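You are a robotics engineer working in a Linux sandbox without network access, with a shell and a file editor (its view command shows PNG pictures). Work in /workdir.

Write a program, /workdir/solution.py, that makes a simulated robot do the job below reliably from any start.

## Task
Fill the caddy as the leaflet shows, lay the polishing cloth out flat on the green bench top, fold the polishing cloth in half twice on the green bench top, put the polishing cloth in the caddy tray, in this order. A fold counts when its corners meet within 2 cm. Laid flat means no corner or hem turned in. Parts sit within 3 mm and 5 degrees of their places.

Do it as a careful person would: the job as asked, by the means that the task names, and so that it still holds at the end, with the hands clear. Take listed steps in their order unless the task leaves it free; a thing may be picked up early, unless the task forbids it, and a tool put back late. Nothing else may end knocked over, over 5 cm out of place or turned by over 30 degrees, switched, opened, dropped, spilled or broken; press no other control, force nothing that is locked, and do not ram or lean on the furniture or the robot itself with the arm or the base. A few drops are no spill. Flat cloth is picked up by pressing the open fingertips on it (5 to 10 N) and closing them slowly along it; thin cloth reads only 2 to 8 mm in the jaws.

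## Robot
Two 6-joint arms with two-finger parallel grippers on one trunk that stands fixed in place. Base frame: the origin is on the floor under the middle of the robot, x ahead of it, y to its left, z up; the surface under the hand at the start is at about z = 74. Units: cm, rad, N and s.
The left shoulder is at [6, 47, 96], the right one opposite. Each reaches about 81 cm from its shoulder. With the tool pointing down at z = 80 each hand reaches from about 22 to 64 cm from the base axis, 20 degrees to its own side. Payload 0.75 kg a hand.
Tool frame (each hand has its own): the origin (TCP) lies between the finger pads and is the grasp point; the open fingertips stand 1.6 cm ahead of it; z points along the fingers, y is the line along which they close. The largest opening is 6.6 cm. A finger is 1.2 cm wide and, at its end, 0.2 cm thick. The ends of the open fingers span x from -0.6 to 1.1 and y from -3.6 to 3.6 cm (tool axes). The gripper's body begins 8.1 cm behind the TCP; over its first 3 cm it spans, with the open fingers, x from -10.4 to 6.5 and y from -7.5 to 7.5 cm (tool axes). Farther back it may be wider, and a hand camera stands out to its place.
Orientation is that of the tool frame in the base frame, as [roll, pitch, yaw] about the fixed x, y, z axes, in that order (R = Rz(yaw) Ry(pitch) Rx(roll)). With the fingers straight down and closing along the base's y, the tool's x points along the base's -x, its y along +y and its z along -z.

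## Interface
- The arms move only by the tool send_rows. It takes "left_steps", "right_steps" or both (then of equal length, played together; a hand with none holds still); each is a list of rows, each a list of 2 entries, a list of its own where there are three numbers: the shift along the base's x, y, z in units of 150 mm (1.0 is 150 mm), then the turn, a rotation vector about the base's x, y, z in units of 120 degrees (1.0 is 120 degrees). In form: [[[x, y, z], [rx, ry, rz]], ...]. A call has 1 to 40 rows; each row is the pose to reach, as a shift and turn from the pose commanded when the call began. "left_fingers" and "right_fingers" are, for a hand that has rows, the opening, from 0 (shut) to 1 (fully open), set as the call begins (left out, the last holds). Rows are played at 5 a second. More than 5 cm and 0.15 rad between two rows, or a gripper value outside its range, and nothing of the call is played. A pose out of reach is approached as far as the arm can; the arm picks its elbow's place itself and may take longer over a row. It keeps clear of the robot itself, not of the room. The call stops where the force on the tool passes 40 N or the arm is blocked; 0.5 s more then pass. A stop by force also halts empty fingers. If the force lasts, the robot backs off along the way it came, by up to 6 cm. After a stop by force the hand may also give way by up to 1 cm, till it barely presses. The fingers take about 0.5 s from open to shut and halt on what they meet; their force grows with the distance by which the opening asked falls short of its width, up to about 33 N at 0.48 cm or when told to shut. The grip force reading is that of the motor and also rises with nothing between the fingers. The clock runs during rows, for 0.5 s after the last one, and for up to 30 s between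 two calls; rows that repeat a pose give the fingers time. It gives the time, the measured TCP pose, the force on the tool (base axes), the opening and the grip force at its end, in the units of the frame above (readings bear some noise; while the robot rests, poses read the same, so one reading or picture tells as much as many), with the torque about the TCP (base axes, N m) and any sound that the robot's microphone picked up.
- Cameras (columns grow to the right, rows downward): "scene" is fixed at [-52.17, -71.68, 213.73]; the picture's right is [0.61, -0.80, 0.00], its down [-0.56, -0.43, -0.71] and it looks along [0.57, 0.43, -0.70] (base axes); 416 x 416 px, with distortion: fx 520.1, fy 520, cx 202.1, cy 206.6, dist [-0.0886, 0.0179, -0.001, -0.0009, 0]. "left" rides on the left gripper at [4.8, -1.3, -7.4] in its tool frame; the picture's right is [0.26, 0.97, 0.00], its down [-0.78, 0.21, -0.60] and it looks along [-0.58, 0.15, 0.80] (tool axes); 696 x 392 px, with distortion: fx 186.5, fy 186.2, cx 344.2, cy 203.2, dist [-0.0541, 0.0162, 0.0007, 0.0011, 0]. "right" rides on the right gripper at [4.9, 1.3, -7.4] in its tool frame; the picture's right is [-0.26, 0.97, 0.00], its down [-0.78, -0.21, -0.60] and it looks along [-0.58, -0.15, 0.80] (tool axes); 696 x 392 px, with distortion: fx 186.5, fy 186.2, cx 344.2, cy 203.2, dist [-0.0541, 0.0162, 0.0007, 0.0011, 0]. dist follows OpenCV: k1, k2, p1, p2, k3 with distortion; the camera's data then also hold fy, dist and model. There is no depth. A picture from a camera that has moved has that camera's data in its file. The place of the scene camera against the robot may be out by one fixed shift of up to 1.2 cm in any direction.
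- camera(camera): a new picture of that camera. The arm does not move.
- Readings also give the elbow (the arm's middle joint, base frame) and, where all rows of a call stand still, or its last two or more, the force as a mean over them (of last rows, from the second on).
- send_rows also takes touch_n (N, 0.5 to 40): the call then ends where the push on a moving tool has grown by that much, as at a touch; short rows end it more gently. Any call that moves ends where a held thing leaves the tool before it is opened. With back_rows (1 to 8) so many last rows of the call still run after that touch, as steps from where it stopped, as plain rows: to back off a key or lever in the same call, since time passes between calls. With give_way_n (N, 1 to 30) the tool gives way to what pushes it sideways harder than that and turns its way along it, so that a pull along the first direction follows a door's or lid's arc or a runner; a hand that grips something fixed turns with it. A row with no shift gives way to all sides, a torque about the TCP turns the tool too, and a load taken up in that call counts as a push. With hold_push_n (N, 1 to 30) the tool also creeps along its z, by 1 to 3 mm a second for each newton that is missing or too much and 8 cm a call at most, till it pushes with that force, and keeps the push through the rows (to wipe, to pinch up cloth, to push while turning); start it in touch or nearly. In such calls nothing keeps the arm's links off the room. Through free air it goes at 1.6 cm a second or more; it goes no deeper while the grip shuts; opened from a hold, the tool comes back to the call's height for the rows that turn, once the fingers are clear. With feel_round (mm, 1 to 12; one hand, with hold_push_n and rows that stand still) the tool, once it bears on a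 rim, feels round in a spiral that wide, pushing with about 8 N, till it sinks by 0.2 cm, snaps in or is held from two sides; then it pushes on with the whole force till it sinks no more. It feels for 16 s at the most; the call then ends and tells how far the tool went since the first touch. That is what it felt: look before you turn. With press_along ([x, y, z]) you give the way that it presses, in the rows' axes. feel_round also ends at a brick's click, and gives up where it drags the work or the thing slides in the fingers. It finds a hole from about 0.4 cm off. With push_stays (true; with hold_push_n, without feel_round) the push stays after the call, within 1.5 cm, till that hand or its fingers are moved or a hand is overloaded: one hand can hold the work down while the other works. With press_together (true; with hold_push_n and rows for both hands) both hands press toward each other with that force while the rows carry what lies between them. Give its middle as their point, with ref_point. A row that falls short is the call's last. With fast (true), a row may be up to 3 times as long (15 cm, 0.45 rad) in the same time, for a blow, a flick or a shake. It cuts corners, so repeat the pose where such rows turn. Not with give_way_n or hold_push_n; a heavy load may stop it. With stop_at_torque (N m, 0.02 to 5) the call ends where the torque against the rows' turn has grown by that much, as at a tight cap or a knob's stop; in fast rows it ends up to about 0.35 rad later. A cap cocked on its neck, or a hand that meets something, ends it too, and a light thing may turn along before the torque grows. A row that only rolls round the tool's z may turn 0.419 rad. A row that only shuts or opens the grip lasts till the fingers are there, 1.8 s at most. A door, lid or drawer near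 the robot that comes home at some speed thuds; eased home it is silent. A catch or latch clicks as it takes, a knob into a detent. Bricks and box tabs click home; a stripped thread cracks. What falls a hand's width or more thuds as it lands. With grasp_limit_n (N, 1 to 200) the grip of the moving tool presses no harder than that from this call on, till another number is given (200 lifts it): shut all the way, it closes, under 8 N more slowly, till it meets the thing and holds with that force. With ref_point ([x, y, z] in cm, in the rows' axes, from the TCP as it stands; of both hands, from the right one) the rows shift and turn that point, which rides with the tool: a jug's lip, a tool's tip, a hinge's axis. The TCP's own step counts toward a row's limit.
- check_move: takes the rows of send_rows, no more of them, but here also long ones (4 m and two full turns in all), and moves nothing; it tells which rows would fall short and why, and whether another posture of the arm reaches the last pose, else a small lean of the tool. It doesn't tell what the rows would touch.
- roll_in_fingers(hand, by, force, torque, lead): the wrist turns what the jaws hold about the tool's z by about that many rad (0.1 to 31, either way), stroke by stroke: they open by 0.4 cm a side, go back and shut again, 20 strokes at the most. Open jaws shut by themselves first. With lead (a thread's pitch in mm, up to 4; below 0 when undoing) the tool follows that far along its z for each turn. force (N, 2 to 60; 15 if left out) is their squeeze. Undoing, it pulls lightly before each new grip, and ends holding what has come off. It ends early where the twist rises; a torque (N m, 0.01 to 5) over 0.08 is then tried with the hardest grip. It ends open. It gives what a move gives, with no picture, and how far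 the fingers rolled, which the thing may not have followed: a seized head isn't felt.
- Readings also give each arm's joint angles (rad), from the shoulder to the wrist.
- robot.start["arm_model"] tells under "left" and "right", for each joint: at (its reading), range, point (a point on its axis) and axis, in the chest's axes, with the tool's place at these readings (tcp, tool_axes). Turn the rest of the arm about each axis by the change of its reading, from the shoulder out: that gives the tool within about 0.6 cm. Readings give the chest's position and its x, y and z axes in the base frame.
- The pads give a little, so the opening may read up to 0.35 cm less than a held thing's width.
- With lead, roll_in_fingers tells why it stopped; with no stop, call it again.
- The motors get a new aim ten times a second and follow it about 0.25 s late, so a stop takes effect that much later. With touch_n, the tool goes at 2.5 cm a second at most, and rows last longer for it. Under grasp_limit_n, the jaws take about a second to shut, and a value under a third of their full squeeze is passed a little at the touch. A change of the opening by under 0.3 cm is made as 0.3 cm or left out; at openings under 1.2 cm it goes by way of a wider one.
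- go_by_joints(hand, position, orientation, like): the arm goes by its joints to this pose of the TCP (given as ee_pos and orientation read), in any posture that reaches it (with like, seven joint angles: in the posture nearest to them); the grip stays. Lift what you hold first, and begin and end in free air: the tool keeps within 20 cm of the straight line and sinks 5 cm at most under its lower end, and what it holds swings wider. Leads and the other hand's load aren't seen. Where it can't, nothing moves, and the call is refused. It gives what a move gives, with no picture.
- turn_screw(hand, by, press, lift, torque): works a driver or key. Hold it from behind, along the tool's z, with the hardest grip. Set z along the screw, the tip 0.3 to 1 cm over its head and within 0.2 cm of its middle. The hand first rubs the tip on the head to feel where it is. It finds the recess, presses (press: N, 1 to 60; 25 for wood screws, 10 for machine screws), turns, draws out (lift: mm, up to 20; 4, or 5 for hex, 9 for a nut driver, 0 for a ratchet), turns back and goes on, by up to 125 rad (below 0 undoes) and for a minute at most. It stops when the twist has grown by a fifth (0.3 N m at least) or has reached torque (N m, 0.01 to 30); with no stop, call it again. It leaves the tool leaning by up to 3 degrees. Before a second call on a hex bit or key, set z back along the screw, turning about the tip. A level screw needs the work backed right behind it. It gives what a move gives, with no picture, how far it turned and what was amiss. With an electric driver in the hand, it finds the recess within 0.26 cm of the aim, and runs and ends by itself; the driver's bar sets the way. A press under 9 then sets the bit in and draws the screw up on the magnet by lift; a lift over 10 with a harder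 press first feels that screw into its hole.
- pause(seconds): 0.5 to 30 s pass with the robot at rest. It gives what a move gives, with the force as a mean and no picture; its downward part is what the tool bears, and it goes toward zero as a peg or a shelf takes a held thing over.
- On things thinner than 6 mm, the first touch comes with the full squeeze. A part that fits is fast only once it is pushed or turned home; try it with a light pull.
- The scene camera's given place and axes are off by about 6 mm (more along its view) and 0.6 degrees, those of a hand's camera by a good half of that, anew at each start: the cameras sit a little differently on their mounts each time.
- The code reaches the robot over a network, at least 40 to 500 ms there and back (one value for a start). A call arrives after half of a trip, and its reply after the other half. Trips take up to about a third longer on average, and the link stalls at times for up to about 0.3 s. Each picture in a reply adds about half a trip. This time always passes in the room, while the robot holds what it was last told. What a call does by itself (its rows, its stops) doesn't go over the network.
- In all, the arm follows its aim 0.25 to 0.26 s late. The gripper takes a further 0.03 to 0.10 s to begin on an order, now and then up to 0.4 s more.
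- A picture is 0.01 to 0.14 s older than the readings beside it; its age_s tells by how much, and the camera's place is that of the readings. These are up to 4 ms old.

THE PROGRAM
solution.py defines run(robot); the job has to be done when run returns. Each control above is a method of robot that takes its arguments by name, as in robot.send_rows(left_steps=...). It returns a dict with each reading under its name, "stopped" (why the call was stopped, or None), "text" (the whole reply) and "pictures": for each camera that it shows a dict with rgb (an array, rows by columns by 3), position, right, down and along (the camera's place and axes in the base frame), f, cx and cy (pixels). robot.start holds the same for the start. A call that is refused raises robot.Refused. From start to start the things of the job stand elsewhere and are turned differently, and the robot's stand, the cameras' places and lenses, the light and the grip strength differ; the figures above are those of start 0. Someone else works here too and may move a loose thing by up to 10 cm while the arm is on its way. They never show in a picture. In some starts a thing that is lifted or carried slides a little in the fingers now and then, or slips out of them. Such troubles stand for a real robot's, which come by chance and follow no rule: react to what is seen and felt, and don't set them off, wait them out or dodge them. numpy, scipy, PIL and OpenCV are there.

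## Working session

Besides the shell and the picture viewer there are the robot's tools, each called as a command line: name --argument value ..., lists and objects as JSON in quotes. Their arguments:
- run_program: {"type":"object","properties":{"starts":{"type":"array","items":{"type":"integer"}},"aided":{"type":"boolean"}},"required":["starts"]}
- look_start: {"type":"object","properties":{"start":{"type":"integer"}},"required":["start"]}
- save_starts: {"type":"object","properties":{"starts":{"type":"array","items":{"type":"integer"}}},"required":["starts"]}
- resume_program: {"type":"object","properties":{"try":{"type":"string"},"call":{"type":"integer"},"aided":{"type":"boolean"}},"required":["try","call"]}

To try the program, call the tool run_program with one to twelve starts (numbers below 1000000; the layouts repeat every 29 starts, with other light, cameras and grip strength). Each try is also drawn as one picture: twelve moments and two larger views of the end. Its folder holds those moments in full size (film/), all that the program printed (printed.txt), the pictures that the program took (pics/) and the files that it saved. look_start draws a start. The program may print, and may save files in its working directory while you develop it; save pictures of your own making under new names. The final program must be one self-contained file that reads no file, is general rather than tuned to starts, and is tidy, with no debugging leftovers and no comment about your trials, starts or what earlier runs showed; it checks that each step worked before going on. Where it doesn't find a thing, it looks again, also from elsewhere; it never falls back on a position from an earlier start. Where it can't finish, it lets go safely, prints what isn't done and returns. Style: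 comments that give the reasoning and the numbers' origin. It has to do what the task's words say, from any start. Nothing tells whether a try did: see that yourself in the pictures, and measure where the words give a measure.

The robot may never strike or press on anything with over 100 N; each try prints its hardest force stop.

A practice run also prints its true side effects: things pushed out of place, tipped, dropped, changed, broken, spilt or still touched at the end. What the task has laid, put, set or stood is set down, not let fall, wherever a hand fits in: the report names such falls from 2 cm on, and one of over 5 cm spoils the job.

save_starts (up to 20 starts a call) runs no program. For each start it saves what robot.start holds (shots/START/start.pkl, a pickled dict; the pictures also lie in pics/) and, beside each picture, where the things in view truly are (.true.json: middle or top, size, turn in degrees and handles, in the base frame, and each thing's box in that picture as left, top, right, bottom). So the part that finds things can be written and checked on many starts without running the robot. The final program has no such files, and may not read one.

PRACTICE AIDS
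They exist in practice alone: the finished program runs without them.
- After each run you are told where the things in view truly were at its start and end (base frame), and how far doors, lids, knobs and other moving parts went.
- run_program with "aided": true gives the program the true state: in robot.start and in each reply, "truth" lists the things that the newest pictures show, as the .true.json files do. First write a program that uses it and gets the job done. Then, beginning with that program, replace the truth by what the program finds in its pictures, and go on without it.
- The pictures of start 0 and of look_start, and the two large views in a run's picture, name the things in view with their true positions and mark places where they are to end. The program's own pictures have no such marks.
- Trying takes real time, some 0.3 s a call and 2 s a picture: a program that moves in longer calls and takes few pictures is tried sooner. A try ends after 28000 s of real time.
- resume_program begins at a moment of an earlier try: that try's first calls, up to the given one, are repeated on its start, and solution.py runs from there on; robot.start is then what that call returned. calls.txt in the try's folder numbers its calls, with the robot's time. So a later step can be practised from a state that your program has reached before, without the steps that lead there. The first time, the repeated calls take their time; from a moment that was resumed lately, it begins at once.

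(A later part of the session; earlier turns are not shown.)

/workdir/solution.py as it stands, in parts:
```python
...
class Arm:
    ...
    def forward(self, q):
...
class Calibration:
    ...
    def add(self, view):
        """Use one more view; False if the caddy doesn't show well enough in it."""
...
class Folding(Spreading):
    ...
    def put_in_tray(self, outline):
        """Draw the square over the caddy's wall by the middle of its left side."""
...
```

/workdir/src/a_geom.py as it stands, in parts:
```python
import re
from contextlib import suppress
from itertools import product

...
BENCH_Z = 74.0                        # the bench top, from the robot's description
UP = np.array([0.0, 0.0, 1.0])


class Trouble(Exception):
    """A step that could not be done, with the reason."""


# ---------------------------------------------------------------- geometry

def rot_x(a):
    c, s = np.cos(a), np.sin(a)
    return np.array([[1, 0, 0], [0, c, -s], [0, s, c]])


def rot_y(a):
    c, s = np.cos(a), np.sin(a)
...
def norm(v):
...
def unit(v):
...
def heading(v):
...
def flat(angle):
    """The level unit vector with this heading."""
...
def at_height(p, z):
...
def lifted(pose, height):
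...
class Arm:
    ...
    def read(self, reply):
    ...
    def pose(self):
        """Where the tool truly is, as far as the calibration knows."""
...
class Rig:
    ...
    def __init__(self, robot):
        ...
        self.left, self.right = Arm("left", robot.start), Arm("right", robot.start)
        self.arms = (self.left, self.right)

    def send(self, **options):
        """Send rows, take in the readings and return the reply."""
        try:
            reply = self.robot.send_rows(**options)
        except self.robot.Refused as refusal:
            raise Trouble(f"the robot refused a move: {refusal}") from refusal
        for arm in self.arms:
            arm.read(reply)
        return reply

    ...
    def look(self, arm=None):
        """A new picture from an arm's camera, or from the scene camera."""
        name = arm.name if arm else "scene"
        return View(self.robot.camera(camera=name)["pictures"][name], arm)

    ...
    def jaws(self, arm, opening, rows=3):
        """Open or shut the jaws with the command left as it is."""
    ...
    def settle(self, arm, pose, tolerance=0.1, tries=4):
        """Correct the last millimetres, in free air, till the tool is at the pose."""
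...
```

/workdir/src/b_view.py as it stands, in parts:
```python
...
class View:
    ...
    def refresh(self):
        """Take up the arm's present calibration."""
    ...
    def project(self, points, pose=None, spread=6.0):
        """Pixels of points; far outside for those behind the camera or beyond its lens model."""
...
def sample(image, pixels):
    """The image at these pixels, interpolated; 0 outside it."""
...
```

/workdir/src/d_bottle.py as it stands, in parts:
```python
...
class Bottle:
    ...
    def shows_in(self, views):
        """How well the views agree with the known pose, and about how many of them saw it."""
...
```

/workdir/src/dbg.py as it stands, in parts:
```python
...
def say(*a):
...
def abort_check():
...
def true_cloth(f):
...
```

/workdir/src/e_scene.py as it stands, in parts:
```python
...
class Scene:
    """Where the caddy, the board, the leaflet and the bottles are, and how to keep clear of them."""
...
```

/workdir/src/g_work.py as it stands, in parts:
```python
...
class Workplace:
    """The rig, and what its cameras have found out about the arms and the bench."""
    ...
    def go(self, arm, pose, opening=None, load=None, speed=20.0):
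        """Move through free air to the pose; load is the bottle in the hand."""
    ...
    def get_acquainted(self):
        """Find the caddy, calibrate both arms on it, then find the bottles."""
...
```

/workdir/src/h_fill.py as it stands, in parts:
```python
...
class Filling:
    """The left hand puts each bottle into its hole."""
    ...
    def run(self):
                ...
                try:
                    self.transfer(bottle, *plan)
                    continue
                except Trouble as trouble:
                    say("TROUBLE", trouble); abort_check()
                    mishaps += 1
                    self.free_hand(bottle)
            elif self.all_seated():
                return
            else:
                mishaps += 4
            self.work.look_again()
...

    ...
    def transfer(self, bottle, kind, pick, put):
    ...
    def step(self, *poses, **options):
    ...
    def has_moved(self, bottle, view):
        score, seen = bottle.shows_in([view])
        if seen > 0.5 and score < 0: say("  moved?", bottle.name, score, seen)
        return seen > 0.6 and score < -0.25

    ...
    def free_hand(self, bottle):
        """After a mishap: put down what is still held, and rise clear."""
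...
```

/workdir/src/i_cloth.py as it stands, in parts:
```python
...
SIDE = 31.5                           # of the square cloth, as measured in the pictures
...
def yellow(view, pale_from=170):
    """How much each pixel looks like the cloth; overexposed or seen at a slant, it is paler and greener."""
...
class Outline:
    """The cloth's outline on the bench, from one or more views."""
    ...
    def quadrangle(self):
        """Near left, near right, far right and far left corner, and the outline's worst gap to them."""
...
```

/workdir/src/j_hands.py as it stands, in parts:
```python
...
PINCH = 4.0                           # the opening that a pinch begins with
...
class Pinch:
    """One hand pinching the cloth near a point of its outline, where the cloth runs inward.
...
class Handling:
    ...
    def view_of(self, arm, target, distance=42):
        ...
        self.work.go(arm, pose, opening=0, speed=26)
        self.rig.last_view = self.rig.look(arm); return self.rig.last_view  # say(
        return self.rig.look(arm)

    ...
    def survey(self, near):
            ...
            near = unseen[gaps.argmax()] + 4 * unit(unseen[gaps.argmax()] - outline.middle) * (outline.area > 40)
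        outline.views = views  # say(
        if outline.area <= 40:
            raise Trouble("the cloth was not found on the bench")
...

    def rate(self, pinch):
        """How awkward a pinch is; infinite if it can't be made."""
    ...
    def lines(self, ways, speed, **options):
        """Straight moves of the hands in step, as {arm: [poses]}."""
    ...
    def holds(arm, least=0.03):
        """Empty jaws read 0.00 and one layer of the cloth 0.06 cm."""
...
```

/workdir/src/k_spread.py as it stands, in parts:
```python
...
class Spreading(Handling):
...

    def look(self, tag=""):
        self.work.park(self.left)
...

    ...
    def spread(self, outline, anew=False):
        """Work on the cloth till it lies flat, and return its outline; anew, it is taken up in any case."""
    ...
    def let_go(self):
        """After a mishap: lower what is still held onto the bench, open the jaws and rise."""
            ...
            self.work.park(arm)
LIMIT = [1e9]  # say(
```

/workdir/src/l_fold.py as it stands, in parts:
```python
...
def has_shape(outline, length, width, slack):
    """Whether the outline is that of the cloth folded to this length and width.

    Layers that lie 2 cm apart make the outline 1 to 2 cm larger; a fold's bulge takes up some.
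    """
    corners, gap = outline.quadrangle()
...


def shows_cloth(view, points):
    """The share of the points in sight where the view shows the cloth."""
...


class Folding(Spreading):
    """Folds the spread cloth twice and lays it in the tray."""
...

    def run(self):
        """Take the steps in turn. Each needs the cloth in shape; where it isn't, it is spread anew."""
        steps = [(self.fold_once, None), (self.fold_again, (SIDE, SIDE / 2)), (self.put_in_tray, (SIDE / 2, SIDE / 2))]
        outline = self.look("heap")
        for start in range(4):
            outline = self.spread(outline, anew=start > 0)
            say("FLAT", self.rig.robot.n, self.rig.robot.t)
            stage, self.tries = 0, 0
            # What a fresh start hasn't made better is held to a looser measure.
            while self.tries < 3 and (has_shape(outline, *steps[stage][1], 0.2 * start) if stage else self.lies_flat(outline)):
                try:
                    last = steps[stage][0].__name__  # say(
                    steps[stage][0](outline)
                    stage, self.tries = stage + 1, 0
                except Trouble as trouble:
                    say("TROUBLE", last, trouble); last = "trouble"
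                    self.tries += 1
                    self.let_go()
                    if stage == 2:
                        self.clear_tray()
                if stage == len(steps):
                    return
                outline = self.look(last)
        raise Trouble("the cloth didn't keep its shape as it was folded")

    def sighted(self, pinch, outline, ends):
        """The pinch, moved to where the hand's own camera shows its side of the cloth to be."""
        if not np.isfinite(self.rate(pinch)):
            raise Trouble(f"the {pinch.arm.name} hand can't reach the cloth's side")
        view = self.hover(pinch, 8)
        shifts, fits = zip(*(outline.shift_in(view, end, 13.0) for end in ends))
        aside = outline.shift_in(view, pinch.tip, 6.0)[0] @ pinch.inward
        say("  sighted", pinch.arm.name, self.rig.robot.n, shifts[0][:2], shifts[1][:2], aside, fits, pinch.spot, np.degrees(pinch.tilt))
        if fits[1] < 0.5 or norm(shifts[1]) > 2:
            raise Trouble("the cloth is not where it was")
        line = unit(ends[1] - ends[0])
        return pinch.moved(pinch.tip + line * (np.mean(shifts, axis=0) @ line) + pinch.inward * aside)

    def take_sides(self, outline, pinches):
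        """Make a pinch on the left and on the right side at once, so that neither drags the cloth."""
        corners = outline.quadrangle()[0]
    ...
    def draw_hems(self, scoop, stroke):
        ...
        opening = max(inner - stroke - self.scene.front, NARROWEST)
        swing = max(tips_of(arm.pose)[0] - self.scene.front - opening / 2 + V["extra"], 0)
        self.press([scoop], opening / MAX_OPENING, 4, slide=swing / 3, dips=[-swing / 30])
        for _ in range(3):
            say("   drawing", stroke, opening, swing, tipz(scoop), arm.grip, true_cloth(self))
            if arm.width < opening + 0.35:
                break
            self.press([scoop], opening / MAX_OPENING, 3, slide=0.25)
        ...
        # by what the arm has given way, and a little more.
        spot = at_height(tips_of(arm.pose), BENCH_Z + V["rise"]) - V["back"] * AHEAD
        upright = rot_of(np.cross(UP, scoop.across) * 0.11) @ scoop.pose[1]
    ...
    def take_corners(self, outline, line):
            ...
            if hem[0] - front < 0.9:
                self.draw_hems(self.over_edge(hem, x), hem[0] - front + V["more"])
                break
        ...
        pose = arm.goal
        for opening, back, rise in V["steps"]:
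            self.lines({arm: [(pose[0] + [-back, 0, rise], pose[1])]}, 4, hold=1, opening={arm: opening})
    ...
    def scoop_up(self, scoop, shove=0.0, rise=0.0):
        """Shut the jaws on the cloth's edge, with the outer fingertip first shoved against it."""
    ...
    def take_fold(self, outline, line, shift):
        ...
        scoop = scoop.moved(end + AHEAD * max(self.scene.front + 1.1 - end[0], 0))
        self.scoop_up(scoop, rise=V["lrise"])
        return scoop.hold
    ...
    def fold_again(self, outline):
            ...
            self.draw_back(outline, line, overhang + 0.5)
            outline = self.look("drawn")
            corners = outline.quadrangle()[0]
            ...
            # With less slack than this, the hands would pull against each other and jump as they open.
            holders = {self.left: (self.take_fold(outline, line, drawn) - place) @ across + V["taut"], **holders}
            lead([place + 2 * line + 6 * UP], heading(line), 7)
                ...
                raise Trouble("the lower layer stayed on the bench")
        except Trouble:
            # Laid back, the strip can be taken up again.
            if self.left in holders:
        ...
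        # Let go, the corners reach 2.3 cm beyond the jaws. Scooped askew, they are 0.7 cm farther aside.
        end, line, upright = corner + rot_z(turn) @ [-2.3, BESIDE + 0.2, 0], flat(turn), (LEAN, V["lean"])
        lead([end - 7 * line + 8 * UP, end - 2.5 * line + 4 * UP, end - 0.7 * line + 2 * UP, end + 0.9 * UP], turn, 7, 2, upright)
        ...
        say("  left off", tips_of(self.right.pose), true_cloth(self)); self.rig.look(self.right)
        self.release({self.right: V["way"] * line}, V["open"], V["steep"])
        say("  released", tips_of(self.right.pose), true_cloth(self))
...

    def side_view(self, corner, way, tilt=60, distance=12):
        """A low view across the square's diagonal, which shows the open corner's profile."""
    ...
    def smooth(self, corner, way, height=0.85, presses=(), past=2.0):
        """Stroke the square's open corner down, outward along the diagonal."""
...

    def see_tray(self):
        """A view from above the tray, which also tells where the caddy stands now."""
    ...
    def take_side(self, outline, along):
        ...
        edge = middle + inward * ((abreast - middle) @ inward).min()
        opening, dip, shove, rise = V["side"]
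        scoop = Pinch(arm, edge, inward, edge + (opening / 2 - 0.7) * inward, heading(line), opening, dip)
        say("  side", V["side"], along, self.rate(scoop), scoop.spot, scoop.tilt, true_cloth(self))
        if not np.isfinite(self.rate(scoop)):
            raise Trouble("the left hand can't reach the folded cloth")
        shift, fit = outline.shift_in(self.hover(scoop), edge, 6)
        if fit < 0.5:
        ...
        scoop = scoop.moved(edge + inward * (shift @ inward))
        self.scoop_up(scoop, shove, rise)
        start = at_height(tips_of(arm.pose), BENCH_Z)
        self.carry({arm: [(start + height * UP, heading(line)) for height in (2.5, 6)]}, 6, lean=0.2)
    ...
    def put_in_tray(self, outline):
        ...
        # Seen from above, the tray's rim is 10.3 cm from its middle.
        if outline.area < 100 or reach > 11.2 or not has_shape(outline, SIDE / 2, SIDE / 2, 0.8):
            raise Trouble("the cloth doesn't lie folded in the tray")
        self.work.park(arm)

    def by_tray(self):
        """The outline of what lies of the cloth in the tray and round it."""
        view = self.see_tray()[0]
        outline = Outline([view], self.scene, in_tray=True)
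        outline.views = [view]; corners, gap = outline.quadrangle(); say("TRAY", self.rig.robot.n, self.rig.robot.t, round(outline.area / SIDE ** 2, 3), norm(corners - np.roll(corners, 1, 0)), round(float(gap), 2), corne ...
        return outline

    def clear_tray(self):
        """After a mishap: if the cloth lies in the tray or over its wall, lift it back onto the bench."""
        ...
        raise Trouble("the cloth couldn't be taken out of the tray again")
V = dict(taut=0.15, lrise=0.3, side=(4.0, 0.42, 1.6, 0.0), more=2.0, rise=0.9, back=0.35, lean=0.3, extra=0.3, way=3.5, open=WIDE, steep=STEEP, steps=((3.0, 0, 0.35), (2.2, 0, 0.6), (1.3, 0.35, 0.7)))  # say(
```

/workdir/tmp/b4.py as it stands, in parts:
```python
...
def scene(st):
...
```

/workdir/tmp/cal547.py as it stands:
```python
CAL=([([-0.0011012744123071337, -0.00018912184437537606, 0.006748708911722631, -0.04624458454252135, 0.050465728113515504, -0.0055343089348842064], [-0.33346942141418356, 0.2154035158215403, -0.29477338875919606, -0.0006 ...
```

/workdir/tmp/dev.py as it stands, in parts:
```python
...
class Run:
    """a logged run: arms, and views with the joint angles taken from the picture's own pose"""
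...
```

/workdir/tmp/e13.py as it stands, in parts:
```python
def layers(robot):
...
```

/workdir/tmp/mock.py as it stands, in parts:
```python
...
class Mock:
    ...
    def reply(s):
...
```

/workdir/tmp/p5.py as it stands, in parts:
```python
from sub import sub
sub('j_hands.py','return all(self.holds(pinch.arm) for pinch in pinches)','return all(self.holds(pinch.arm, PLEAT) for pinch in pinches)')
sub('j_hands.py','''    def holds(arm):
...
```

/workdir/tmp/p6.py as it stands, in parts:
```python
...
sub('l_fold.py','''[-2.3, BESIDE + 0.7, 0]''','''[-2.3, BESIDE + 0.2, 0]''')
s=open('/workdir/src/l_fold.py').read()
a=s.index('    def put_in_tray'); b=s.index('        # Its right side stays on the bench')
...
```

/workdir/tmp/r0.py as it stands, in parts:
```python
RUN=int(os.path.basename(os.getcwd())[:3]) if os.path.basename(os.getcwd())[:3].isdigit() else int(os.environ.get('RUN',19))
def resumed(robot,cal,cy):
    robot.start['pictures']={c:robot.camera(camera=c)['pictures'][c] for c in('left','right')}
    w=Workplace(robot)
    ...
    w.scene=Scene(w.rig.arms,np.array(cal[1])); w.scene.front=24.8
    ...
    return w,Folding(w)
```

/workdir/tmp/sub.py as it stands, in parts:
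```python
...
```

```bash
cd /workdir && cp -r src old/src_v17 && cat > tmp/p8.py <<'EOF'
import re
from sub import sub
# ---- a_geom
sub('a_geom.py','import re\nfrom contextlib','import re\nimport time\nfrom contextlib')
sub('a_geom.py','''UP = np.array([0.0, 0.0, 1.0])

''','''UP = np.array([0.0, 0.0, 1.0])
TIME_LIMIT = 5100                     # seconds of real time, after which the robot lets go and stops

''')
sub('a_geom.py','''    """A step that could not be done, with the reason."""

''','''    """A step that could not be done, with the reason."""


class OutOfTime(Exception):
    """There is no time left to go on."""


# A picture that lacks what is measured in it leaves no points to measure, which is a ValueError.
MISHAP = (Trouble, ValueError)

''')
sub('a_geom.py','''        self.arms = (self.left, self.right)

''','''        self.arms = (self.left, self.right)
        self.clock, self.deadline = 0.0, time.monotonic() + TIME_LIMIT

    def report(self, news):
        print(f"{self.clock:4.0f} s: {news}", flush=True)

''')
sub('a_geom.py','''        for arm in self.arms:
            arm.read(reply)
''','''        self.clock = reply["time_s"]
        for arm in self.arms:
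            arm.read(reply)
''')
sub('a_geom.py','''        name = arm.name if arm else "scene"
''','''        if time.monotonic() > self.deadline:
            self.deadline = np.inf    # letting go takes pictures too
            raise OutOfTime("the time is up")
        name = arm.name if arm else "scene"
''')
# ---- h_fill
sub('h_fill.py','''                    self.transfer(bottle, *plan)
                    continue
                except Trouble as trouble:
                    say("TROUBLE", trouble); abort_check()
                    mishaps += 1
                    self.free_hand(bottle)
''','''                    self.transfer(bottle, *plan)
                    continue
                except MISHAP as mishap:
                    self.rig.report(f"{bottle.name}: {mishap}")
                    mishaps += 1
                    self.free_hand(bottle)
                except OutOfTime:
                    self.free_hand(bottle)
                    raise
''')
sub('h_fill.py','''        score, seen = bottle.shows_in([view])
        if seen > 0.5 and score < 0: say("  moved?", bottle.name, score, seen)
''','''        score, seen = bottle.shows_in([view])
''')
sub('h_fill.py','''        for _ in range(3):
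            try:
                if self.holds(bottle) and bottle.held:
''','''        for _ in range(3):
            with suppress(*MISHAP):
                if self.holds(bottle) and bottle.held:
''')
sub('h_fill.py','''            except Trouble as trouble:
                say("  free_hand", trouble)
                continue
''','')
sub('j_hands.py','''        self.rig.last_view = self.rig.look(arm); return self.rig.last_view  # say(
''','')
sub('j_hands.py','''        outline.views = views  # say(
''','')
# ---- k_spread
s=open('/workdir/src/k_spread.py').read()
s=s.replace('def look(self, tag=""):','def look(self):')
s=re.sub(r' *corners, gap = outline.quadrangle\(\)  # say\(\n *dump\(self, outline, tag\).*\n','',s)
s=re.sub(r' *outline.views = \[self.rig.last_view\].*\n','',s)
s=re.sub(r' *last = "\w+"  # say\(\n','',s)
s=re.sub(r' *if self.rig.robot.t > LIMIT.*\n','',s)
s=s.replace('LIMIT = [1e9]  # say(\n','').replace('self.look(last)','self.look()')
s=s.replace('''            except Trouble as trouble:
                say("TROUBLE", last, trouble); last = "let_go"
''','''            except MISHAP as mishap:
                self.rig.report(mishap)
''')
open('/workdir/src/k_spread.py','w').write(s)
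# ---- l_fold
s=open('/workdir/src/l_fold.py').read()
a=s.index('    def run(self):'); b=s.index('    def sighted(')
s=s[:a]+'''    def run(self):
        """Do the cloth's part of the job; where the cloth loses its shape, it is spread anew."""
        for start in range(8):
            try:
                outline = self.spread(self.look(), anew=start > 0)
                # What a fresh start hasn't made better is held to a slightly looser measure.
                if self.fold_and_put_away(outline, 0.05 * start):
                    return
            except MISHAP as mishap:
                self.rig.report(mishap)
                self.let_go()
        raise Trouble("the cloth didn't keep its shape as it was folded")

    def fold_and_put_away(self, outline, slack):
        """Take the steps in turn, each if the cloth has the shape for it, and tell whether all were done."""
        half = SIDE / 2
        steps = [(self.fold_once, "flat", self.lies_flat),
                 (self.fold_again, "folded once", lambda seen: has_shape(seen, SIDE, half, slack)),
                 (self.smooth, "folded twice", lambda seen: has_shape(seen, half, half, slack + 0.8)),
                 (self.put_in_tray, "folded twice and smooth", lambda seen: has_shape(seen, half, half, slack))]
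        stage, mishaps = 0, [0] * len(steps)
        while max(mishaps) < 3:
            (step, state, in_shape), self.tries = steps[stage], mishaps[stage]
            fit = in_shape(outline)
            self.rig.report(f"the cloth {'lies' if fit else 'does not lie'} {state}: {sides_of(outline)}")
            if not fit:
                break
            try:
                step(outline)
                stage += 1
            except MISHAP as mishap:
                self.rig.report(mishap)
                mishaps[stage] += 1
                self.let_go()
                if step == self.put_in_tray:
                    self.clear_tray()
                    stage -= 1
            if stage == len(steps):
                return True
            outline = self.look()
        return False

'''+s[b:]
a=s.index('    def side_view('); b=s.index('    def see_tray(')
s=s[:a]+'''    def smooth(self, outline):
        """Stroke the square's open corner down, outward along the diagonal.

        Bent up in the jaws, the top layer's corner is apt to stay standing. The shut fingertips
        pass a centimetre over the bench: under that corner's height, but above the four layers.
        """
        arm, corners = self.right, outline.quadrangle()[0]
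        way = flat(heading(corners[2] - corners[0]) + 0.2)
        spot, rot = Pinch(arm, corners[2], -way, corners[2], heading(way) + np.pi / 2, 0.0).pose
        above, start, end = ((spot + along * way + up * UP, rot) for along, up in ((-7, 5), (-7, 0.95), (2, 0.85)))
        self.work.go(arm, above, opening=0)
        self.lines({arm: [start]}, 8, hold=1)
        self.rig.settle(arm, start, 0.2, 2)
        self.lines({arm: [end]}, 5, hold=1)
        self.lines({arm: [lifted(end, 5)]}, 9)

'''+s[b:]
s=s.replace('''def shows_cloth(view, points):''','''def sides_of(outline):
    corners, gap = outline.quadrangle()
    return f"sides {norm(corners - np.roll(corners, 1, 0)).round(1).tolist()} cm, straight within {gap:.1f} cm"


def height_of(corner, view):
    """How high the cloth stands at a corner of its outline, going by a view from low down."""
    aside, heights = np.cross(UP, unit(at_height(corner - view.pose[0], 0))), np.arange(-3, 4, 0.05)
    pixels = view.project(corner + np.arange(-3, 3.01, 0.1)[:, None] * aside + heights[:, None, None] * UP, spread=3.0)
    shown = (sample(yellow(view).astype(np.float32), pixels) > 0.3) & (sample(view.free, pixels) > 0.99)
    return heights[shown.any(1)].max(initial=0)


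def shows_cloth(view, points):''')
s=s.replace('''        opening, dip, shove, rise = V["side"]
        scoop = Pinch(arm, edge, inward, edge + (opening / 2 - 0.7) * inward, heading(line), opening, dip)
        say("  side", V["side"], along, self.rate(scoop), scoop.spot, scoop.tilt, true_cloth(self))
        if not np.isfinite(self.rate(scoop)):
            raise Trouble("the left hand can't reach the folded cloth")
''','''        # The steeper the hand, the higher its inner fingertip passes over the first fold's bulge.
        for dip in (0.42, 0.33, 0.25):
            scoop = Pinch(arm, edge, inward, edge + (PINCH / 2 - 0.7) * inward, heading(line), PINCH, dip)
            if np.isfinite(self.rate(scoop)):
                break
        else:
            raise Trouble("the left hand can't reach the folded cloth")
''')
s=s.replace('''        self.scoop_up(scoop, shove, rise)
''','''        self.lines({arm: [lifted(scoop.pose, 1.2)]}, 9, hold=1)
        corner = outline.points[(outline.points @ (corners[2] - corners[0])).argmax()]
        # Four layers lie 1 cm high. A corner that stands 2 cm high can't be within 2 cm of the lowest.
        height = height_of(corner + scoop.tip - edge, self.rig.look(arm))
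        say("  corner height", height)
        if height > 1.65 + 0.15 * self.tries:
            raise Trouble(f"the folded cloth's open corner stands {height:.1f} cm high")
        self.scoop_up(scoop, shove=1.6)
''')
s=s.replace('''        outline.views = [view]; corners, gap = outline.quadrangle(); say("TRAY", self.rig.robot.n, self.rig.robot.t, round(outline.area / SIDE ** 2, 3), norm(corners - np.roll(corners, 1, 0)), round(float(gap), 2), corners[:, :2] - self.scene.caddy[:2], true_cloth(self))
        return outline
''','')
s=s.replace('''        view = self.see_tray()[0]
        outline = Outline([view], self.scene, in_tray=True)
''','''        return Outline([self.see_tray()[0]], self.scene, in_tray=True)
''')
s=s.replace('''not has_shape(outline, SIDE / 2, SIDE / 2, 0.8):
            raise Trouble("the cloth doesn't lie folded in the tray")
''','''not has_shape(outline, SIDE / 2, SIDE / 2, 0.6):
            raise Trouble(f"the cloth does not lie folded in the tray: {sides_of(outline)}")
        self.rig.report(f"the cloth lies in the tray: {sides_of(outline)}")
''')
s=s[:s.index('V = dict(')]
for a,b in (('V["extra"]','0.3'),('V["rise"]','0.9'),('V["back"]','0.35'),('V["more"]','2.0'),('V["steps"]','((3.0, 0, 0.35), (2.2, 0, 0.6), (1.3, 0.35, 0.7))'),
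            ('V["lrise"]','0.3'),('V["taut"]','0.15'),('V["lean"]','0.3'),('V["way"]','3.5'),('V["open"]','WIDE'),('V["steep"]','STEEP'),('self.look("drawn")','self.look()')):
    assert a in s,a; s=s.replace(a,b)
s=s.replace('''        except Trouble:
            # Laid back''','''        except MISHAP:
            # Laid back''')
s=s.replace('''    Layers that lie 2 cm apart make the outline 1 to 2 cm larger; a fold's bulge takes up some.
''','''    A fold's bulge takes up about a centimetre, so layers that lie 2 cm apart show as 1 cm too much.
''')
open('/workdir/src/l_fold.py','w').write(s)
open('/workdir/src/m_run.py','w').write('''

# ---------------------------------------------------------------- the job

def run(robot):
    work, cloth = Workplace(robot), None
    todo = ["filling the caddy", "laying the cloth flat, folding it and putting it in the tray"]
    try:
        work.get_acquainted()
        Filling(work).run()
        work.rig.report("the bottles are in their holes")
        del todo[0]
        cloth = Folding(work)
        cloth.run()
    except (*MISHAP, OutOfTime) as reason:
        if cloth:
            with suppress(*MISHAP, OutOfTime):
                cloth.let_go()
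        work.rig.report(f"not done: {'; '.join(todo)} ({reason})")
''')
EOF
cd tmp && python3 p8.py && cd .. && cat > strip.py <<'EOF'
import glob,re,sys
out=''
for f in sorted(glob.glob('/workdir/src/[a-z]_*.py')):
    for l in open(f):
        if l.lstrip().startswith('say(') or l.rstrip().endswith('# say('): continue
        out+=l
open(sys.argv[1],'w').write(out)
EOF
python3 strip.py final.py && python3 -m py_compile final.py && python3 -m pyflakes final.py; grep -nE "say\b|true_|tipz|robot\.n|robot\.t\b|V\[|LIMIT\b|Abort|dump|last_view|\.views\b" final.py; wc -l final.py
```

```text
16:TIME_LIMIT = 5100                     # seconds of real time, after which the robot lets go and stops
294:        self.clock, self.deadline = 0.0, time.monotonic() + TIME_LIMIT
1464:        views = self.calibrate(self.left, calibration) + list(self.views(self.left, BOARD_VIEWS))
1474:        for view in self.views(arm, CADDY_VIEWS[arm.name] * 2):
1493:        views = list(self.views(self.left, CADDY_VIEWS["left"][:1]))
1495:        views += self.views(self.left, CADDY_VIEWS["left"][1:])
1504:        self.find_bottles(views + list(self.views(self.left, BOARD_VIEWS)))
1518:                views = views + list(self.views(self.left, WIDER_VIEWS))
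1561:            views = list(self.work.views(self.arm, [((10, 0), 22, 25, 35, 0), ((10, 0), 22, 0, 30, 40)]))
2898 final.py
python3.13: No module named pyflakes
```

```bash
cd /workdir && cat > undef.py <<'EOF'
import ast,builtins,symtable,sys
src=open(sys.argv[1]).read(); top=symtable.symtable(src,'x','exec')
G={s.get_name() for s in top.get_symbols() if s.is_assigned() or s.is_imported() or s.is_namespace()}
used=set()
def walk(t):
    for s in t.get_symbols():
        if s.is_global() and s.is_referenced():
            used.add(s.get_name())
            if s.get_name() not in G and not hasattr(builtins,s.get_name()): print('UNDEF',t.get_name(),s.get_name())
        elif t.get_type()=='function' and s.is_local() and not s.is_referenced() and not s.is_parameter() and s.get_name() not in('_',) and not s.get_name().startswith('.'):
            inner=any(s.get_name() in [x.get_name() for x in c.get_symbols() if x.is_free()] for c in t.get_children())
            if not inner: print('unused',t.get_name(),s.get_name())
    for c in t.get_children(): walk(c)
walk(top); print('unused globals',G-used)
tree=ast.parse(src); attrs={n.attr for n in ast.walk(tree) if isinstance(n,ast.Attribute) and isinstance(n.ctx,ast.Load)}
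for c in tree.body:
    if isinstance(c,ast.ClassDef):
        for f in c.body:
            if isinstance(f,ast.FunctionDef) and f.name not in attrs and not f.name.startswith('__'): print('unused method',c.name,f.name)
print('unused attrs',{n.attr for n in ast.walk(tree) if isinstance(n,ast.Attribute) and isinstance(n.ctx,ast.Store)}-attrs)
EOF
python3 undef.py final.py
cat > tmp/e24.py <<'EOF'
def main(robot):
    t0=time.monotonic(),time.time(),time.perf_counter()
    w,F=resumed(robot,CAL,19); w.scene.front=24.45; F.near=np.array([40.,-13,74])
    for a in w.rig.arms: a.command=a.forward(a.q)
    O=F.look(); print('begin',robot.t,sides_of(O),true_cloth(F),has_shape(O,15.5,15.5,.8))
    F.smooth(O); O=F.look(); print('smooth',robot.t,sides_of(O),true_cloth(F),has_shape(O,SIDE/2,SIDE/2,0))
    global height_of
    h=height_of
    def height_of(c,v):
        x=h(c,v); print('height',x); return x
    F.tries=1
    try: F.put_in_tray(O)
    except Trouble as t: print(t)
    print('end',robot.t,true_cloth(F)); print('clocks',time.monotonic()-t0[0],time.time()-t0[1],time.perf_counter()-t0[2])
EOF
cat final.py src/dbg.py tmp/r0.py tmp/cal547.py tmp/e24.py > solution.py && python3 -m py_compile solution.py
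```

```text
unused short_rows k
unused swing shares
unused play shares
unused play p0
unused play rot0
unused likeness rc
unused rims across
unused rims ring
unused genexpr h
unused free_places caddy
unused put mouth
unused put eye
unused press shift
unused press way
unused carry shares
unused release way
unused lay yaw
unused lay_triangle yaw
unused take_apex spot
unused lay_away front
unused lay_away length
unused turn_round point
unused turn_round left
unused take_sides corners
unused lead aside
unused globals {'run'}
unused method View on_level
unused attrs {'force', 'size'}
```

resume_program --try "058_start547" --call 195 --aided true

```text
start 547: the program ran to its end; ended at 536 s after 39 calls; force stops 0; side effects: none; picture: runs/060_start547/film.png
truly, at the start (base frame, cm): lemon oil bottle middle [29.9, 42.6, 79.9], turned -148.0 degrees; paste wax jar middle [52.3, 31.9, 77.7], turned 103.0 degrees; nut lubricant stick middle [58.5, 47.8, 75.0], turned 0.0 degrees; lacquer gloss bottle middle [37.6, 51.6, 75.6], turned 179.0 degrees; string cleaner bottle middle [37.1, 34.7, 79.7], turned -45.0 degrees; polishing cloth middle [47.3, -30.8, 76.1], its own corners [[41.6, -25.3, 74.1], [38.5, -34.7, 75.1], [55.1, -31.9, 74.1], [51.9, -19.8, 74.1]], 23% lying open; green bench top top [64.8, -1.5, 74.0], turned 90.0 degrees; caddy tray top [40.3, 19.0, 74.6], turned -90.0 degrees; brown work board middle [45.3, 38.5, 74.6], turned -90.0 degrees; care caddy middle [44.3, 19.0, 75.6], turned -90.0 degrees; caddy leaflet middle [79.2, 20.1, 87.3], turned -84.0 degrees
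truly, at the end (base frame, cm): lemon oil bottle middle [29.9, 42.6, 79.9], turned -148.0 degrees; paste wax jar middle [52.3, 31.9, 77.7], turned 103.0 degrees; nut lubricant stick middle [58.5, 47.8, 75.0], turned 0.0 degrees; lacquer gloss bottle middle [37.6, 51.6, 75.6], turned 179.0 degrees; string cleaner bottle middle [37.1, 34.7, 79.7], turned -45.0 degrees; polishing cloth middle [40.0, 20.6, 75.1], its own corners [[47.8, 13.1, 74.9], [46.3, 12.7, 76.1], [47.4, 13.0, 74.7], [46.9, 12.8, 74.8]], 27% lying open; green bench top top [64.8, -1.5, 74.0], turned 90.0 degrees; caddy tray top [40.3, 19.0, 74.6], turned -90.0 degrees; folded red t-shirt middle [46.2, -64.4, 76.9], turned -89.0 degrees; folded red t-shirt middle [47.9, -63.9, 74.9], turned -91.0 degrees; brown work board middle [45.3, 38.5, 74.6], turned -90.0 degrees; care caddy middle [44.3, 19.0, 75.6], turned -90.0 degrees
begin 464.3 sides [15.9, 16.1, 16.0, 16.1] cm, straight within 0.9 cm T[[45.8,-22.9,0.5],[43.8,-21.4,2.4],[45.5,-22.7,0.1],[44.6,-23.2,0.1]] open 0.26 top 76.5 True
smooth 483.4 sides [15.7, 16.1, 15.7, 16.1] cm, straight within 0.6 cm T[[45.7,-23.0,0.4],[44.7,-23.0,1.5],[45.5,-22.7,0.1],[44.6,-23.2,0.1]] open 0.26 top 76.3 True
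height 0.0
 532 s: the cloth lies in the tray: sides [16.2, 16.2, 15.1, 16.4] cm, straight within 1.1 cm
end 535.8 T[[47.2,13.9,0.9],[45.7,13.5,2.1],[46.8,13.8,0.7],[46.3,13.6,0.8]] open 0.27 top 76.9
clocks 108.7911866850045 108.79118704795837 108.7911873050034
```

```bash
cd /workdir; ls runs/060_start547/pics | head -40; cat runs/060_start547/calls.txt | tail -42 | cut -c1-110
```

```text
234_right.json
234_right.png
235_left.json
235_left.png
236_right.json
236_right.png
239_right.json
239_right.png
248_right.json
248_right.png
252_left.json
252_left.png
254_left.json
254_left.png
256_left.json
256_left.png
268_left.json
268_left.png
274_left.json
274_left.png
193 452.9 s send_rows
194 459.7 s send_rows
195 460.0 s camera
196 460.5 s camera
197 460.9 s camera
198 462.7 s send_rows
199 464.3 s send_rows
200 464.6 s camera
201 468.2 s send_rows
202 470.3 s send_rows
203 471.4 s send_rows
204 472.6 s send_rows
205 475.8 s send_rows
206 477.6 s send_rows
207 479.2 s send_rows
208 483.4 s send_rows
209 483.8 s camera
210 487.9 s send_rows
211 491.1 s send_rows
212 491.4 s camera
213 495.1 s send_rows
214 495.3 s camera
215 497.5 s send_rows
216 497.8 s camera
217 499.2 s send_rows
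218 500.5 s send_rows
219 501.7 s send_rows
220 503.5 s send_rows
221 505.3 s send_rows
222 506.9 s send_rows
223 508.7 s send_rows
224 509.9 s send_rows
225 511.5 s send_rows
226 514.8 s send_rows
227 515.1 s camera
228 523.2 s send_rows
229 525.1 s send_rows
230 527.3 s send_rows
231 528.9 s send_rows
232 531.8 s send_rows
233 532.1 s camera
234 535.8 s send_rows
```

```bash
cd /workdir && python3 -c "
import cv2,numpy as np
im=[cv2.imread(f'runs/060_start547/pics/{n}_left.png') for n in (254,256)]
cv2.imwrite('tmp/m0.png',np.vstack(im))"; sed -n 1,75p src/b_view.py; cat tmp/dev.py; grep -n "def yellow" -A14 src/i_cloth.py
```

```text
# ---------------------------------------------------------------- pictures

BENCH_GREEN = (0.89, 1.0, 0.85)       # the bench's red, green and blue in an average picture


def finger_hull(grow=0.0):
    """Corners of one finger in tool axes, with y measured outward from its inner face.

    A wedge with a round hump on the camera's side, triangulated from the hand cameras.
    """
    hump = [(2.0 + 0.9 * np.cos(a), y, -5.1 + 0.9 * np.sin(a))
            for a in np.radians([-40, 0, 30, 60, 90]) for y in (0.0, 2.5)]
    rest = [(x, y, TIP) for x in (-0.6, 0.9) for y in (0.0, 0.25)] + [
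        (x, y, z) for x, z in ((-2.0, -5.6), (2.2, -6.6), (0.0, -7.5)) for y in (0.0, 2.6)]
    corners = np.array(hump + rest)
    return corners + grow * np.sign(corners - [0.2, 0.1, -3.0])


def colours_of(rgb):
    """Hue in degrees, saturation from 0 to 1 and value from 0 to 255, with the cast taken out.

    The bench is in every picture, so its green serves as the reference for the white balance.
    """
    smooth = cv2.GaussianBlur(rgb, (0, 0), 0.7)
    hue, sat, val = cv2.split(cv2.cvtColor(smooth, cv2.COLOR_RGB2HSV))
    bench = (hue > 62) & (hue < 170) & (sat > 0.08) & (sat < 0.3) & (val > 90) & (val < 240)
    if bench.sum() > 3000:
        smooth *= np.median(smooth[bench][:, 1:2] / smooth[bench], axis=0) * np.float32(BENCH_GREEN)
    return cv2.split(cv2.cvtColor(smooth, cv2.COLOR_RGB2HSV))


def ramp(values, zero, one):
    return np.clip((values - zero) / (one - zero), 0, 1)


class View:
    """One picture, and where its camera truly was as far as the calibration knows."""

    def __init__(self, picture, arm=None):
        self.rgb = np.asarray(picture["rgb"], np.float32)
        self.size = np.array(self.rgb.shape[1::-1])
        self.focal = np.array([picture["f"], picture.get("fy", picture["f"])], float)
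        self.centre = np.array([picture["cx"], picture["cy"]], float)
        self.dist = np.array(picture.get("dist", np.zeros(5)), float)
        self.arm = arm
        self.pose = given_pose(picture)
        self.hue, self.sat, self.val = colours_of(self.rgb)
        self.cache = {}
        self.free = np.ones(self.rgb.shape[:2], np.float32)      # 0 where the fingers hide things
        if arm:
            self.q, self.width = arm.q.copy(), arm.width
            self.refresh()

    def refresh(self):
        """Take up the arm's present calibration."""
        self.pose = self.arm.camera(self.q)
        p, rot = self.arm.forward(self.q + self.arm.offsets)
        self.free[:], self.cache = 1, {}
        for side in (1, -1):
            corners = p + ((finger_hull(0.12) + [0, self.width / 2, 0]) * [1, side, 1]) @ rot.T
            # Points along the edges too, as the corners next to the lens leave the picture.
            shares = np.linspace(0, 1, 12)[:, None, None, None]
            pixels = self.project(corners * shares + corners[:, None] * (1 - shares), spread=20)
            pixels = pixels[pixels[..., 0] > -9e3]
            cv2.fillConvexPoly(self.free, cv2.convexHull(pixels.astype(np.int32)), 0)

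    def project(self, points, pose=None, spread=6.0):
        """Pixels of points; far outside for those behind the camera or beyond its lens model."""
        p, rot = pose or self.pose
        c = (np.asarray(points, float) - p) @ rot
        x, y = np.moveaxis(c[..., :2] / np.maximum(c[..., 2:], 1e-3), -1, 0)
        r2 = x * x + y * y
        k1, k2, p1, p2, _ = self.dist
import sys,pickle,json,glob,os,time
import numpy as np, cv2
from PIL import Image
np.set_printoptions(suppress=True,precision=2,linewidth=220)
for _f in sorted(glob.glob('/workdir/src/[a-z]_*.py')): exec(compile(open(_f).read(),_f,'exec'))
D=np.radians
def say(*a): print(*a)
def loadpic(f):
    d=json.load(open(f[:-4]+'.json')); d['rgb']=np.array(Image.open(f).convert('RGB')); return d
def show(ims,cols,f='/workdir/tmp/v.png'):
    ims=[np.clip(i,0,255).astype(np.uint8) for i in ims]
    H=max(i.shape[0] for i in ims); W=max(i.shape[1] for i in ims); rows=(len(ims)+cols-1)//cols
    G=np.zeros((rows*H,cols*W,3),np.uint8)
    for k,i in enumerate(ims):
        if i.ndim==2: i=np.dstack([i]*3)
        G[k//cols*H:k//cols*H+i.shape[0],k%cols*W:k%cols*W+i.shape[1]]=i
    Image.fromarray(G).save(f)
START0=pickle.load(open('/workdir/shots/0/start.pkl','rb'))
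class Run:
    """a logged run: arms, and views with the joint angles taken from the picture's own pose"""
    def __init__(s,d,from_pic=True):
        d=d if '/' in d else '/workdir/runs/'+d
        s.log=pickle.load(open(d+'/log.pkl','rb')); s.arms=[Arm(n,START0) for n in('left','right')]
        for a in s.arms: a.eye=(np.array([4.865,-1.295*a.side,-7.39]),a.eye[1])
        s.views=[]; F={c:[f for f in sorted(glob.glob(d+f'/pics/*_{c}.png')) if not os.path.basename(f).startswith('000_')] for c in('left','right','scene')}; last=None; s.truth={}
        s.first={c:loadpic(d+f'/pics/000_{c}.png') for c in F if os.path.exists(d+f'/pics/000_{c}.png')}
        for e in s.log:
            for t in e.get('truth') or []: s.truth[t['name']]=t
            if e['call']!='camera':
                if 'left_ee_pos' in e: last=e
                continue
            c=e['args']['camera']
            if not F[c]: continue
            f=F[c].pop(0); pic=loadpic(f); a={'left':s.arms[0],'right':s.arms[1]}.get(c)
            if a and last:
                a.read(last)
                if from_pic:
                    p,R=given_pose(pic); R=R@a.eye[1].T; a.q=a.inverse((p-R@a.eye[0],R),a.q)
            v=View(pic,a); v.name=c; v.file=f; v.n=e['n']; v.truth=dict(s.truth); s.views.append(v)
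    def T(s,k): return next(t for n,t in s.truth.items() if k in n and 'goal' not in n)
9:def yellow(view, pale_from=170):
10-    """How much each pixel looks like the cloth; overexposed or seen at a slant, it is paler and greener."""
11-    bright = ramp(view.val, pale_from, pale_from + 35)
12-    return view.hue_near(45 + 5 * bright, 11 + 2 * bright) * ramp(view.sat + 0.15 * bright, 0.4, 0.6)
13-
14-
15-def crossing(a, u, b, v):
16-    """Where two level lines meet, each given as a point and a direction."""
17-    return a + u * np.cross(b - a, v)[2] / (np.cross(u, v)[2] + 1e-9)
18-
19-
20-class Outline:
21-    """The cloth's outline on the bench, from one or more views."""
22-
23-    def __init__(self, views, scene, in_tray=False):
```

View /workdir/tmp/m0.png

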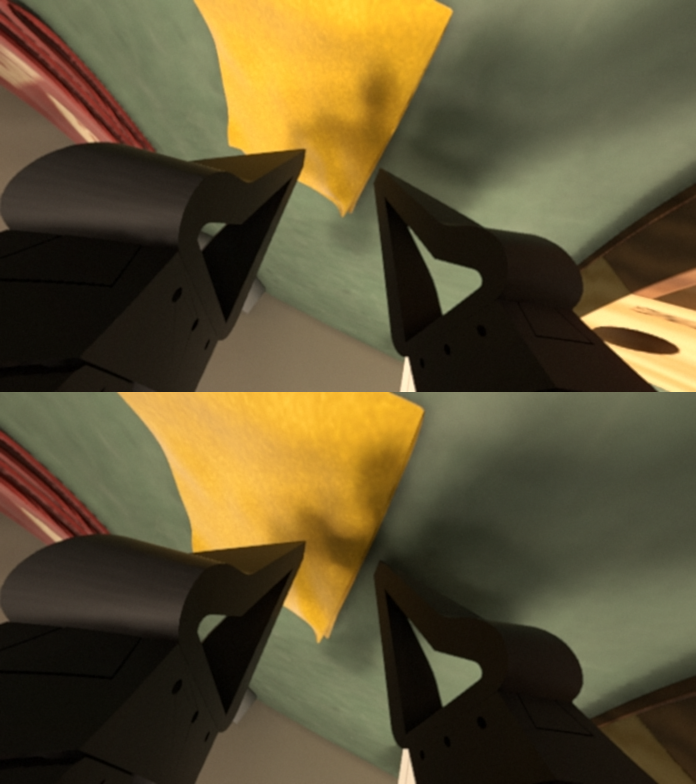

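```bash
cd /workdir/tmp && cat > low2.py <<'EOF'
from dev import *
exec(open('cal547.py').read())
R=Run('060_start547')
for a,(o,m) in zip(R.arms,CAL[0]): a.offsets,a.mount=np.array(o),np.array(m)
for v in R.views: v.refresh()
print([(v.n,v.name,v.file[-14:]) for v in R.views])
sc=Scene(R.arms,np.array(CAL[1])); O=Outline([v for v in R.views if '248_' in v.file],sc); C=O.quadrangle()[0]
c=O.points[(O.points@(C[2]-C[0])).argmax()]; print(C,c)
ims=[]
for v in R.views:
    if v.file[-12:-9] in('254','256'):
        for w in (4.0,2.0,0.0):
            v.width=w; v.refresh(); u=v.project(c+np.array([[0,0,0],[0,0,1],[0,0,2],[0,0,3]]),spread=3.0); print(v.file[-12:],w,u.round().tolist(),sample(v.free,u),height_of(c,v))
EOF
python3 low2.py
```

```text
[(1, 'left', 's/235_left.png'), (2, 'right', '/234_right.png'), (5, 'right', '/236_right.png'), (14, 'right', '/239_right.png'), (17, 'left', 's/252_left.png'), (19, 'left', 's/254_left.png'), (21, 'left', 's/256_left.png'), (32, 'left', 's/268_left.png'), (38, 'left', 's/274_left.png')]Traceback (most recent call last):
  File "/workdir/tmp/low2.py", line 7, in <module>
    sc=Scene(R.arms,np.array(CAL[1])); O=Outline([v for v in R.views if '248_' in v.file],sc); C=O.quadrangle()[0]
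                                                                                                 ~~~~~~~~~~~~^^
  File "/workdir/src/i_cloth.py", line 95, in quadrangle
    box = np.c_[box, self.points[:4, 2]]
          ~~~~~^^^^^^^^^^^^^^^^^^^^^^^^^
    res = self.concatenate(tuple(objs), axis=axis)
ValueError: all the input array dimensions except for the concatenation axis must match exactly, but along dimension 0, the array at index 0 has size 4 and the array at index 1 has size 1
```

```bash
cd /workdir/tmp && mkdir -p r60/pics && cp ../runs/060_start547/log.pkl r60/ && cp ../runs/060_start547/pics/* r60/pics/ && rm r60/pics/234_* && sed -i "s#Run('060_start547')#Run('./r60')#" low2.py && python3 low2.py
```

```text
[(1, 'left', 's/235_left.png'), (2, 'right', '/236_right.png'), (5, 'right', '/239_right.png'), (14, 'right', '/248_right.png'), (17, 'left', 's/252_left.png'), (19, 'left', 's/254_left.png'), (21, 'left', 's/256_left.png'), (32, 'left', 's/268_left.png'), (38, 'left', 's/274_left.png')]
[[ 36.8   -3.11  74.1 ]
 [ 30.77 -18.07  74.1 ]
 [ 45.18 -24.19  74.1 ]
 [ 51.26  -9.34  74.1 ]] [ 45.2  -23.45  74.1 ]
254_left.png 4.0 [[242.0, 144.0], [236.0, 147.0], [228.0, 151.0], [221.0, 155.0]] [0. 0. 0. 0.] 0.949999999999986
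254_left.png 2.0 [[242.0, 144.0], [236.0, 147.0], [228.0, 151.0], [221.0, 155.0]] [0. 0. 0. 0.] 1.4499999999999842
254_left.png 0.0 [[242.0, 144.0], [236.0, 147.0], [228.0, 151.0], [221.0, 155.0]] [1. 1. 1. 1.] 3.9499999999999753
256_left.png 4.0 [[213.0, 165.0], [205.0, 169.0], [196.0, 174.0], [186.0, 179.0]] [0. 0. 0. 0.] 0.0
256_left.png 2.0 [[213.0, 165.0], [205.0, 169.0], [196.0, 174.0], [186.0, 179.0]] [0. 0. 0. 0.] 0.3499999999999881
256_left.png 0.0 [[213.0, 165.0], [205.0, 169.0], [196.0, 174.0], [186.0, 179.0]] [0. 1. 1. 1.] 3.9499999999999753
```

```bash
cd /workdir/runs; for d in 058_start5*; do echo $d $(stat -c '%w | %y' $d/log.txt | cut -c12-19,50-57) $(stat -c '%y' $d/log.pkl | cut -c12-19) $(ls -l --time-style=+%T $d/top_*.png | awk '{print $6}' | head -1) $(tail -1 $d/calls.txt); done; nproc
```

```text
058_start540 10:21:3711:10:21 11:10:21 10:22:49 310 676.7 s camera
058_start541 10:22:0510:58:20 10:58:20 10:23:19 270 585.3 s send_rows
058_start542 10:21:3710:56:51 10:56:51 10:22:50 199 483.1 s camera
058_start543 10:21:3711:08:03 11:08:03 10:22:47 325 701.0 s camera
058_start544 10:22:0410:57:24 10:57:24 10:23:11 225 551.0 s camera
058_start545 10:22:0610:57:00 10:57:00 10:23:14 216 520.6 s camera
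058_start546 10:21:3610:54:48 10:54:48 10:22:52 228 513.5 s send_rows
058_start547 10:21:3710:54:59 10:54:59 10:22:52 219 510.3 s send_rows
058_start548 10:21:3610:45:51 10:45:51 10:22:48 141 373.8 s camera
058_start549 10:22:0210:58:45 10:58:45 10:23:13 310 678.7 s camera
058_start550 10:22:0510:56:37 10:56:37 10:23:25 230 556.6 s send_rows
058_start551 10:22:0710:57:56 10:57:56 10:23:14 246 579.9 s camera
2
```

```bash
cd /workdir/tmp && python3 - <<'EOF'
from sub import sub
sub('l_fold.py','''        self.lines({arm: [lifted(scoop.pose, 1.2)]}, 9, hold=1)
        corner =''','''        # Open, the inner finger would hide the corner across the square.
        self.lines({arm: [lifted(scoop.pose, 1.4)]}, 9, hold=1, opening={arm: 0})
        corner =''')
sub('l_fold.py','''        self.scoop_up(scoop, shove=1.6)
''','''        self.rig.jaws(arm, scoop.opening)
        self.scoop_up(scoop, shove=1.6)
''')
sub('l_fold.py','''    shown = (sample(yellow(view).astype(np.float32), pixels) > 0.3) & (sample(view.free, pixels) > 0.99)
''','''    lit = np.float32(yellow(view) * (view.val > 80))       # the dark fingers have the cloth's hue
    shown = (sample(lit, pixels) > 0.3) & (sample(view.free, pixels) > 0.99)
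''')
sub('a_geom.py','TIME_LIMIT = 5100 ','TIME_LIMIT = 5220 ')
EOF
python3 low2.py | tail -6; cd .. && python3 strip.py solution.py && python3 -m py_compile solution.py && python3 undef.py solution.py | grep UNDEF; cp solution.py old/final_v1.py; sed -n '/def take_corners/,/def take_fold/p' solution.py
```

```text
254_left.png 4.0 [[242.0, 144.0], [236.0, 147.0], [228.0, 151.0], [221.0, 155.0]] [0. 0. 0. 0.] 0.949999999999986
254_left.png 2.0 [[242.0, 144.0], [236.0, 147.0], [228.0, 151.0], [221.0, 155.0]] [0. 0. 0. 0.] 1.4499999999999842
254_left.png 0.0 [[242.0, 144.0], [236.0, 147.0], [228.0, 151.0], [221.0, 155.0]] [1. 1. 1. 1.] 1.499999999999984
256_left.png 4.0 [[213.0, 165.0], [205.0, 169.0], [196.0, 174.0], [186.0, 179.0]] [0. 0. 0. 0.] 0.0
256_left.png 2.0 [[213.0, 165.0], [205.0, 169.0], [196.0, 174.0], [186.0, 179.0]] [0. 0. 0. 0.] 0.3499999999999881
256_left.png 0.0 [[213.0, 165.0], [205.0, 169.0], [196.0, 174.0], [186.0, 179.0]] [0. 1. 1. 1.] 1.5499999999999838
    def take_corners(self, outline, line):
        """Scoop up both layers beside their corners, at the bench's edge.

        On the bench, a fingertip rides over the lower hem and a pinch takes the top layer alone.
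        But a fingertip that bears on the strip draws both layers along. So the inner one draws their
        hems against the outer one, which stands before the bench and then rises from under them.
        """
        arm, seen = self.right, self.end_at(self.right, outline, line, BESIDE)
        hem = seen
        for _ in range(5):
            view = self.hover(self.over_edge(hem, self.scene.front - 0.7), 5.5)
            self.see_front([view])
            shift, fit = outline.shift_in(view, seen, 4.5, hem - seen)
            hem, front = seen + shift, self.scene.front
            if fit < 0.5 or not -0.7 < hem[0] - front < MAX_OPENING - 1.5:
                raise Trouble("the strip's end is not at the bench's edge")
            x = min(front - 0.7, hem[0] - 0.4)
            # The last stroke goes on well beyond the finger, as the lower hem may lie back a little.
            if hem[0] - front < 0.9:
                self.draw_hems(self.over_edge(hem, x), hem[0] - front + 2.0)
                break
            self.draw_hems(self.over_edge(hem, x), hem[0] - front - 0.2)
            hem = np.r_[max(hem[0] - 2.3, front + 0.2), hem[1:]]
        # The hand rises a little as it shuts, or its inner fingertip would draw the top layer into a pleat.
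        # Once the hems stand upright, the outer finger stays put, or it would curl them over.
        pose = arm.goal
        for opening, back, rise in ((3.0, 0, 0.35), (2.2, 0, 0.6), (1.3, 0.35, 0.7)):
            self.lines({arm: [(pose[0] + [-back, 0, rise], pose[1])]}, 4, hold=1, opening={arm: opening})
        self.rig.shut(arm)
        # Lowered and drawn aside, the end lies straight again and the left hand has room.
        self.rig.move(arm, (pose[0] + [0.3, -0.5, 1.1], pose[1]), speed=6, hold=1)
        # Two layers read 0.24 cm and one 0.17 cm, with the hem. As grips differ, later tries ask for less.
        if not self.holds(arm, 0.195 - 0.02 * self.tries):
            raise Trouble("the strip's corners couldn't be scooped up")

    def scoop_up(self, scoop, shove=0.0, rise=0.0):
        """Shut the jaws on the cloth's edge, with the outer fingertip first shoved against it."""
        arm = scoop.arm
        self.touch_down([scoop])
        self.press([scoop], 1, 5)
        if shove:
            self.press([scoop], 1, 4, slide=-shove)
        # Between the steps the hand sinks, which keeps its outer fingertip down.
        for opening in np.arange(scoop.opening - 1, 1.1, -1):
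            self.press([scoop], opening / scoop.opening, 2, sink=0.7 * scoop.dip)
            if arm.width > opening + 0.45 and arm.grip > 8:
                raise Trouble(f"the {arm.name} hand's fingertip has caught")
        if rise:
            self.lines({arm: [lifted(arm.pose, rise)]}, 4, hold=1)
            self.rig.shut(arm)
        else:
            self.press([scoop], 0, 3)

    def take_fold(self, outline, line, shift):
```

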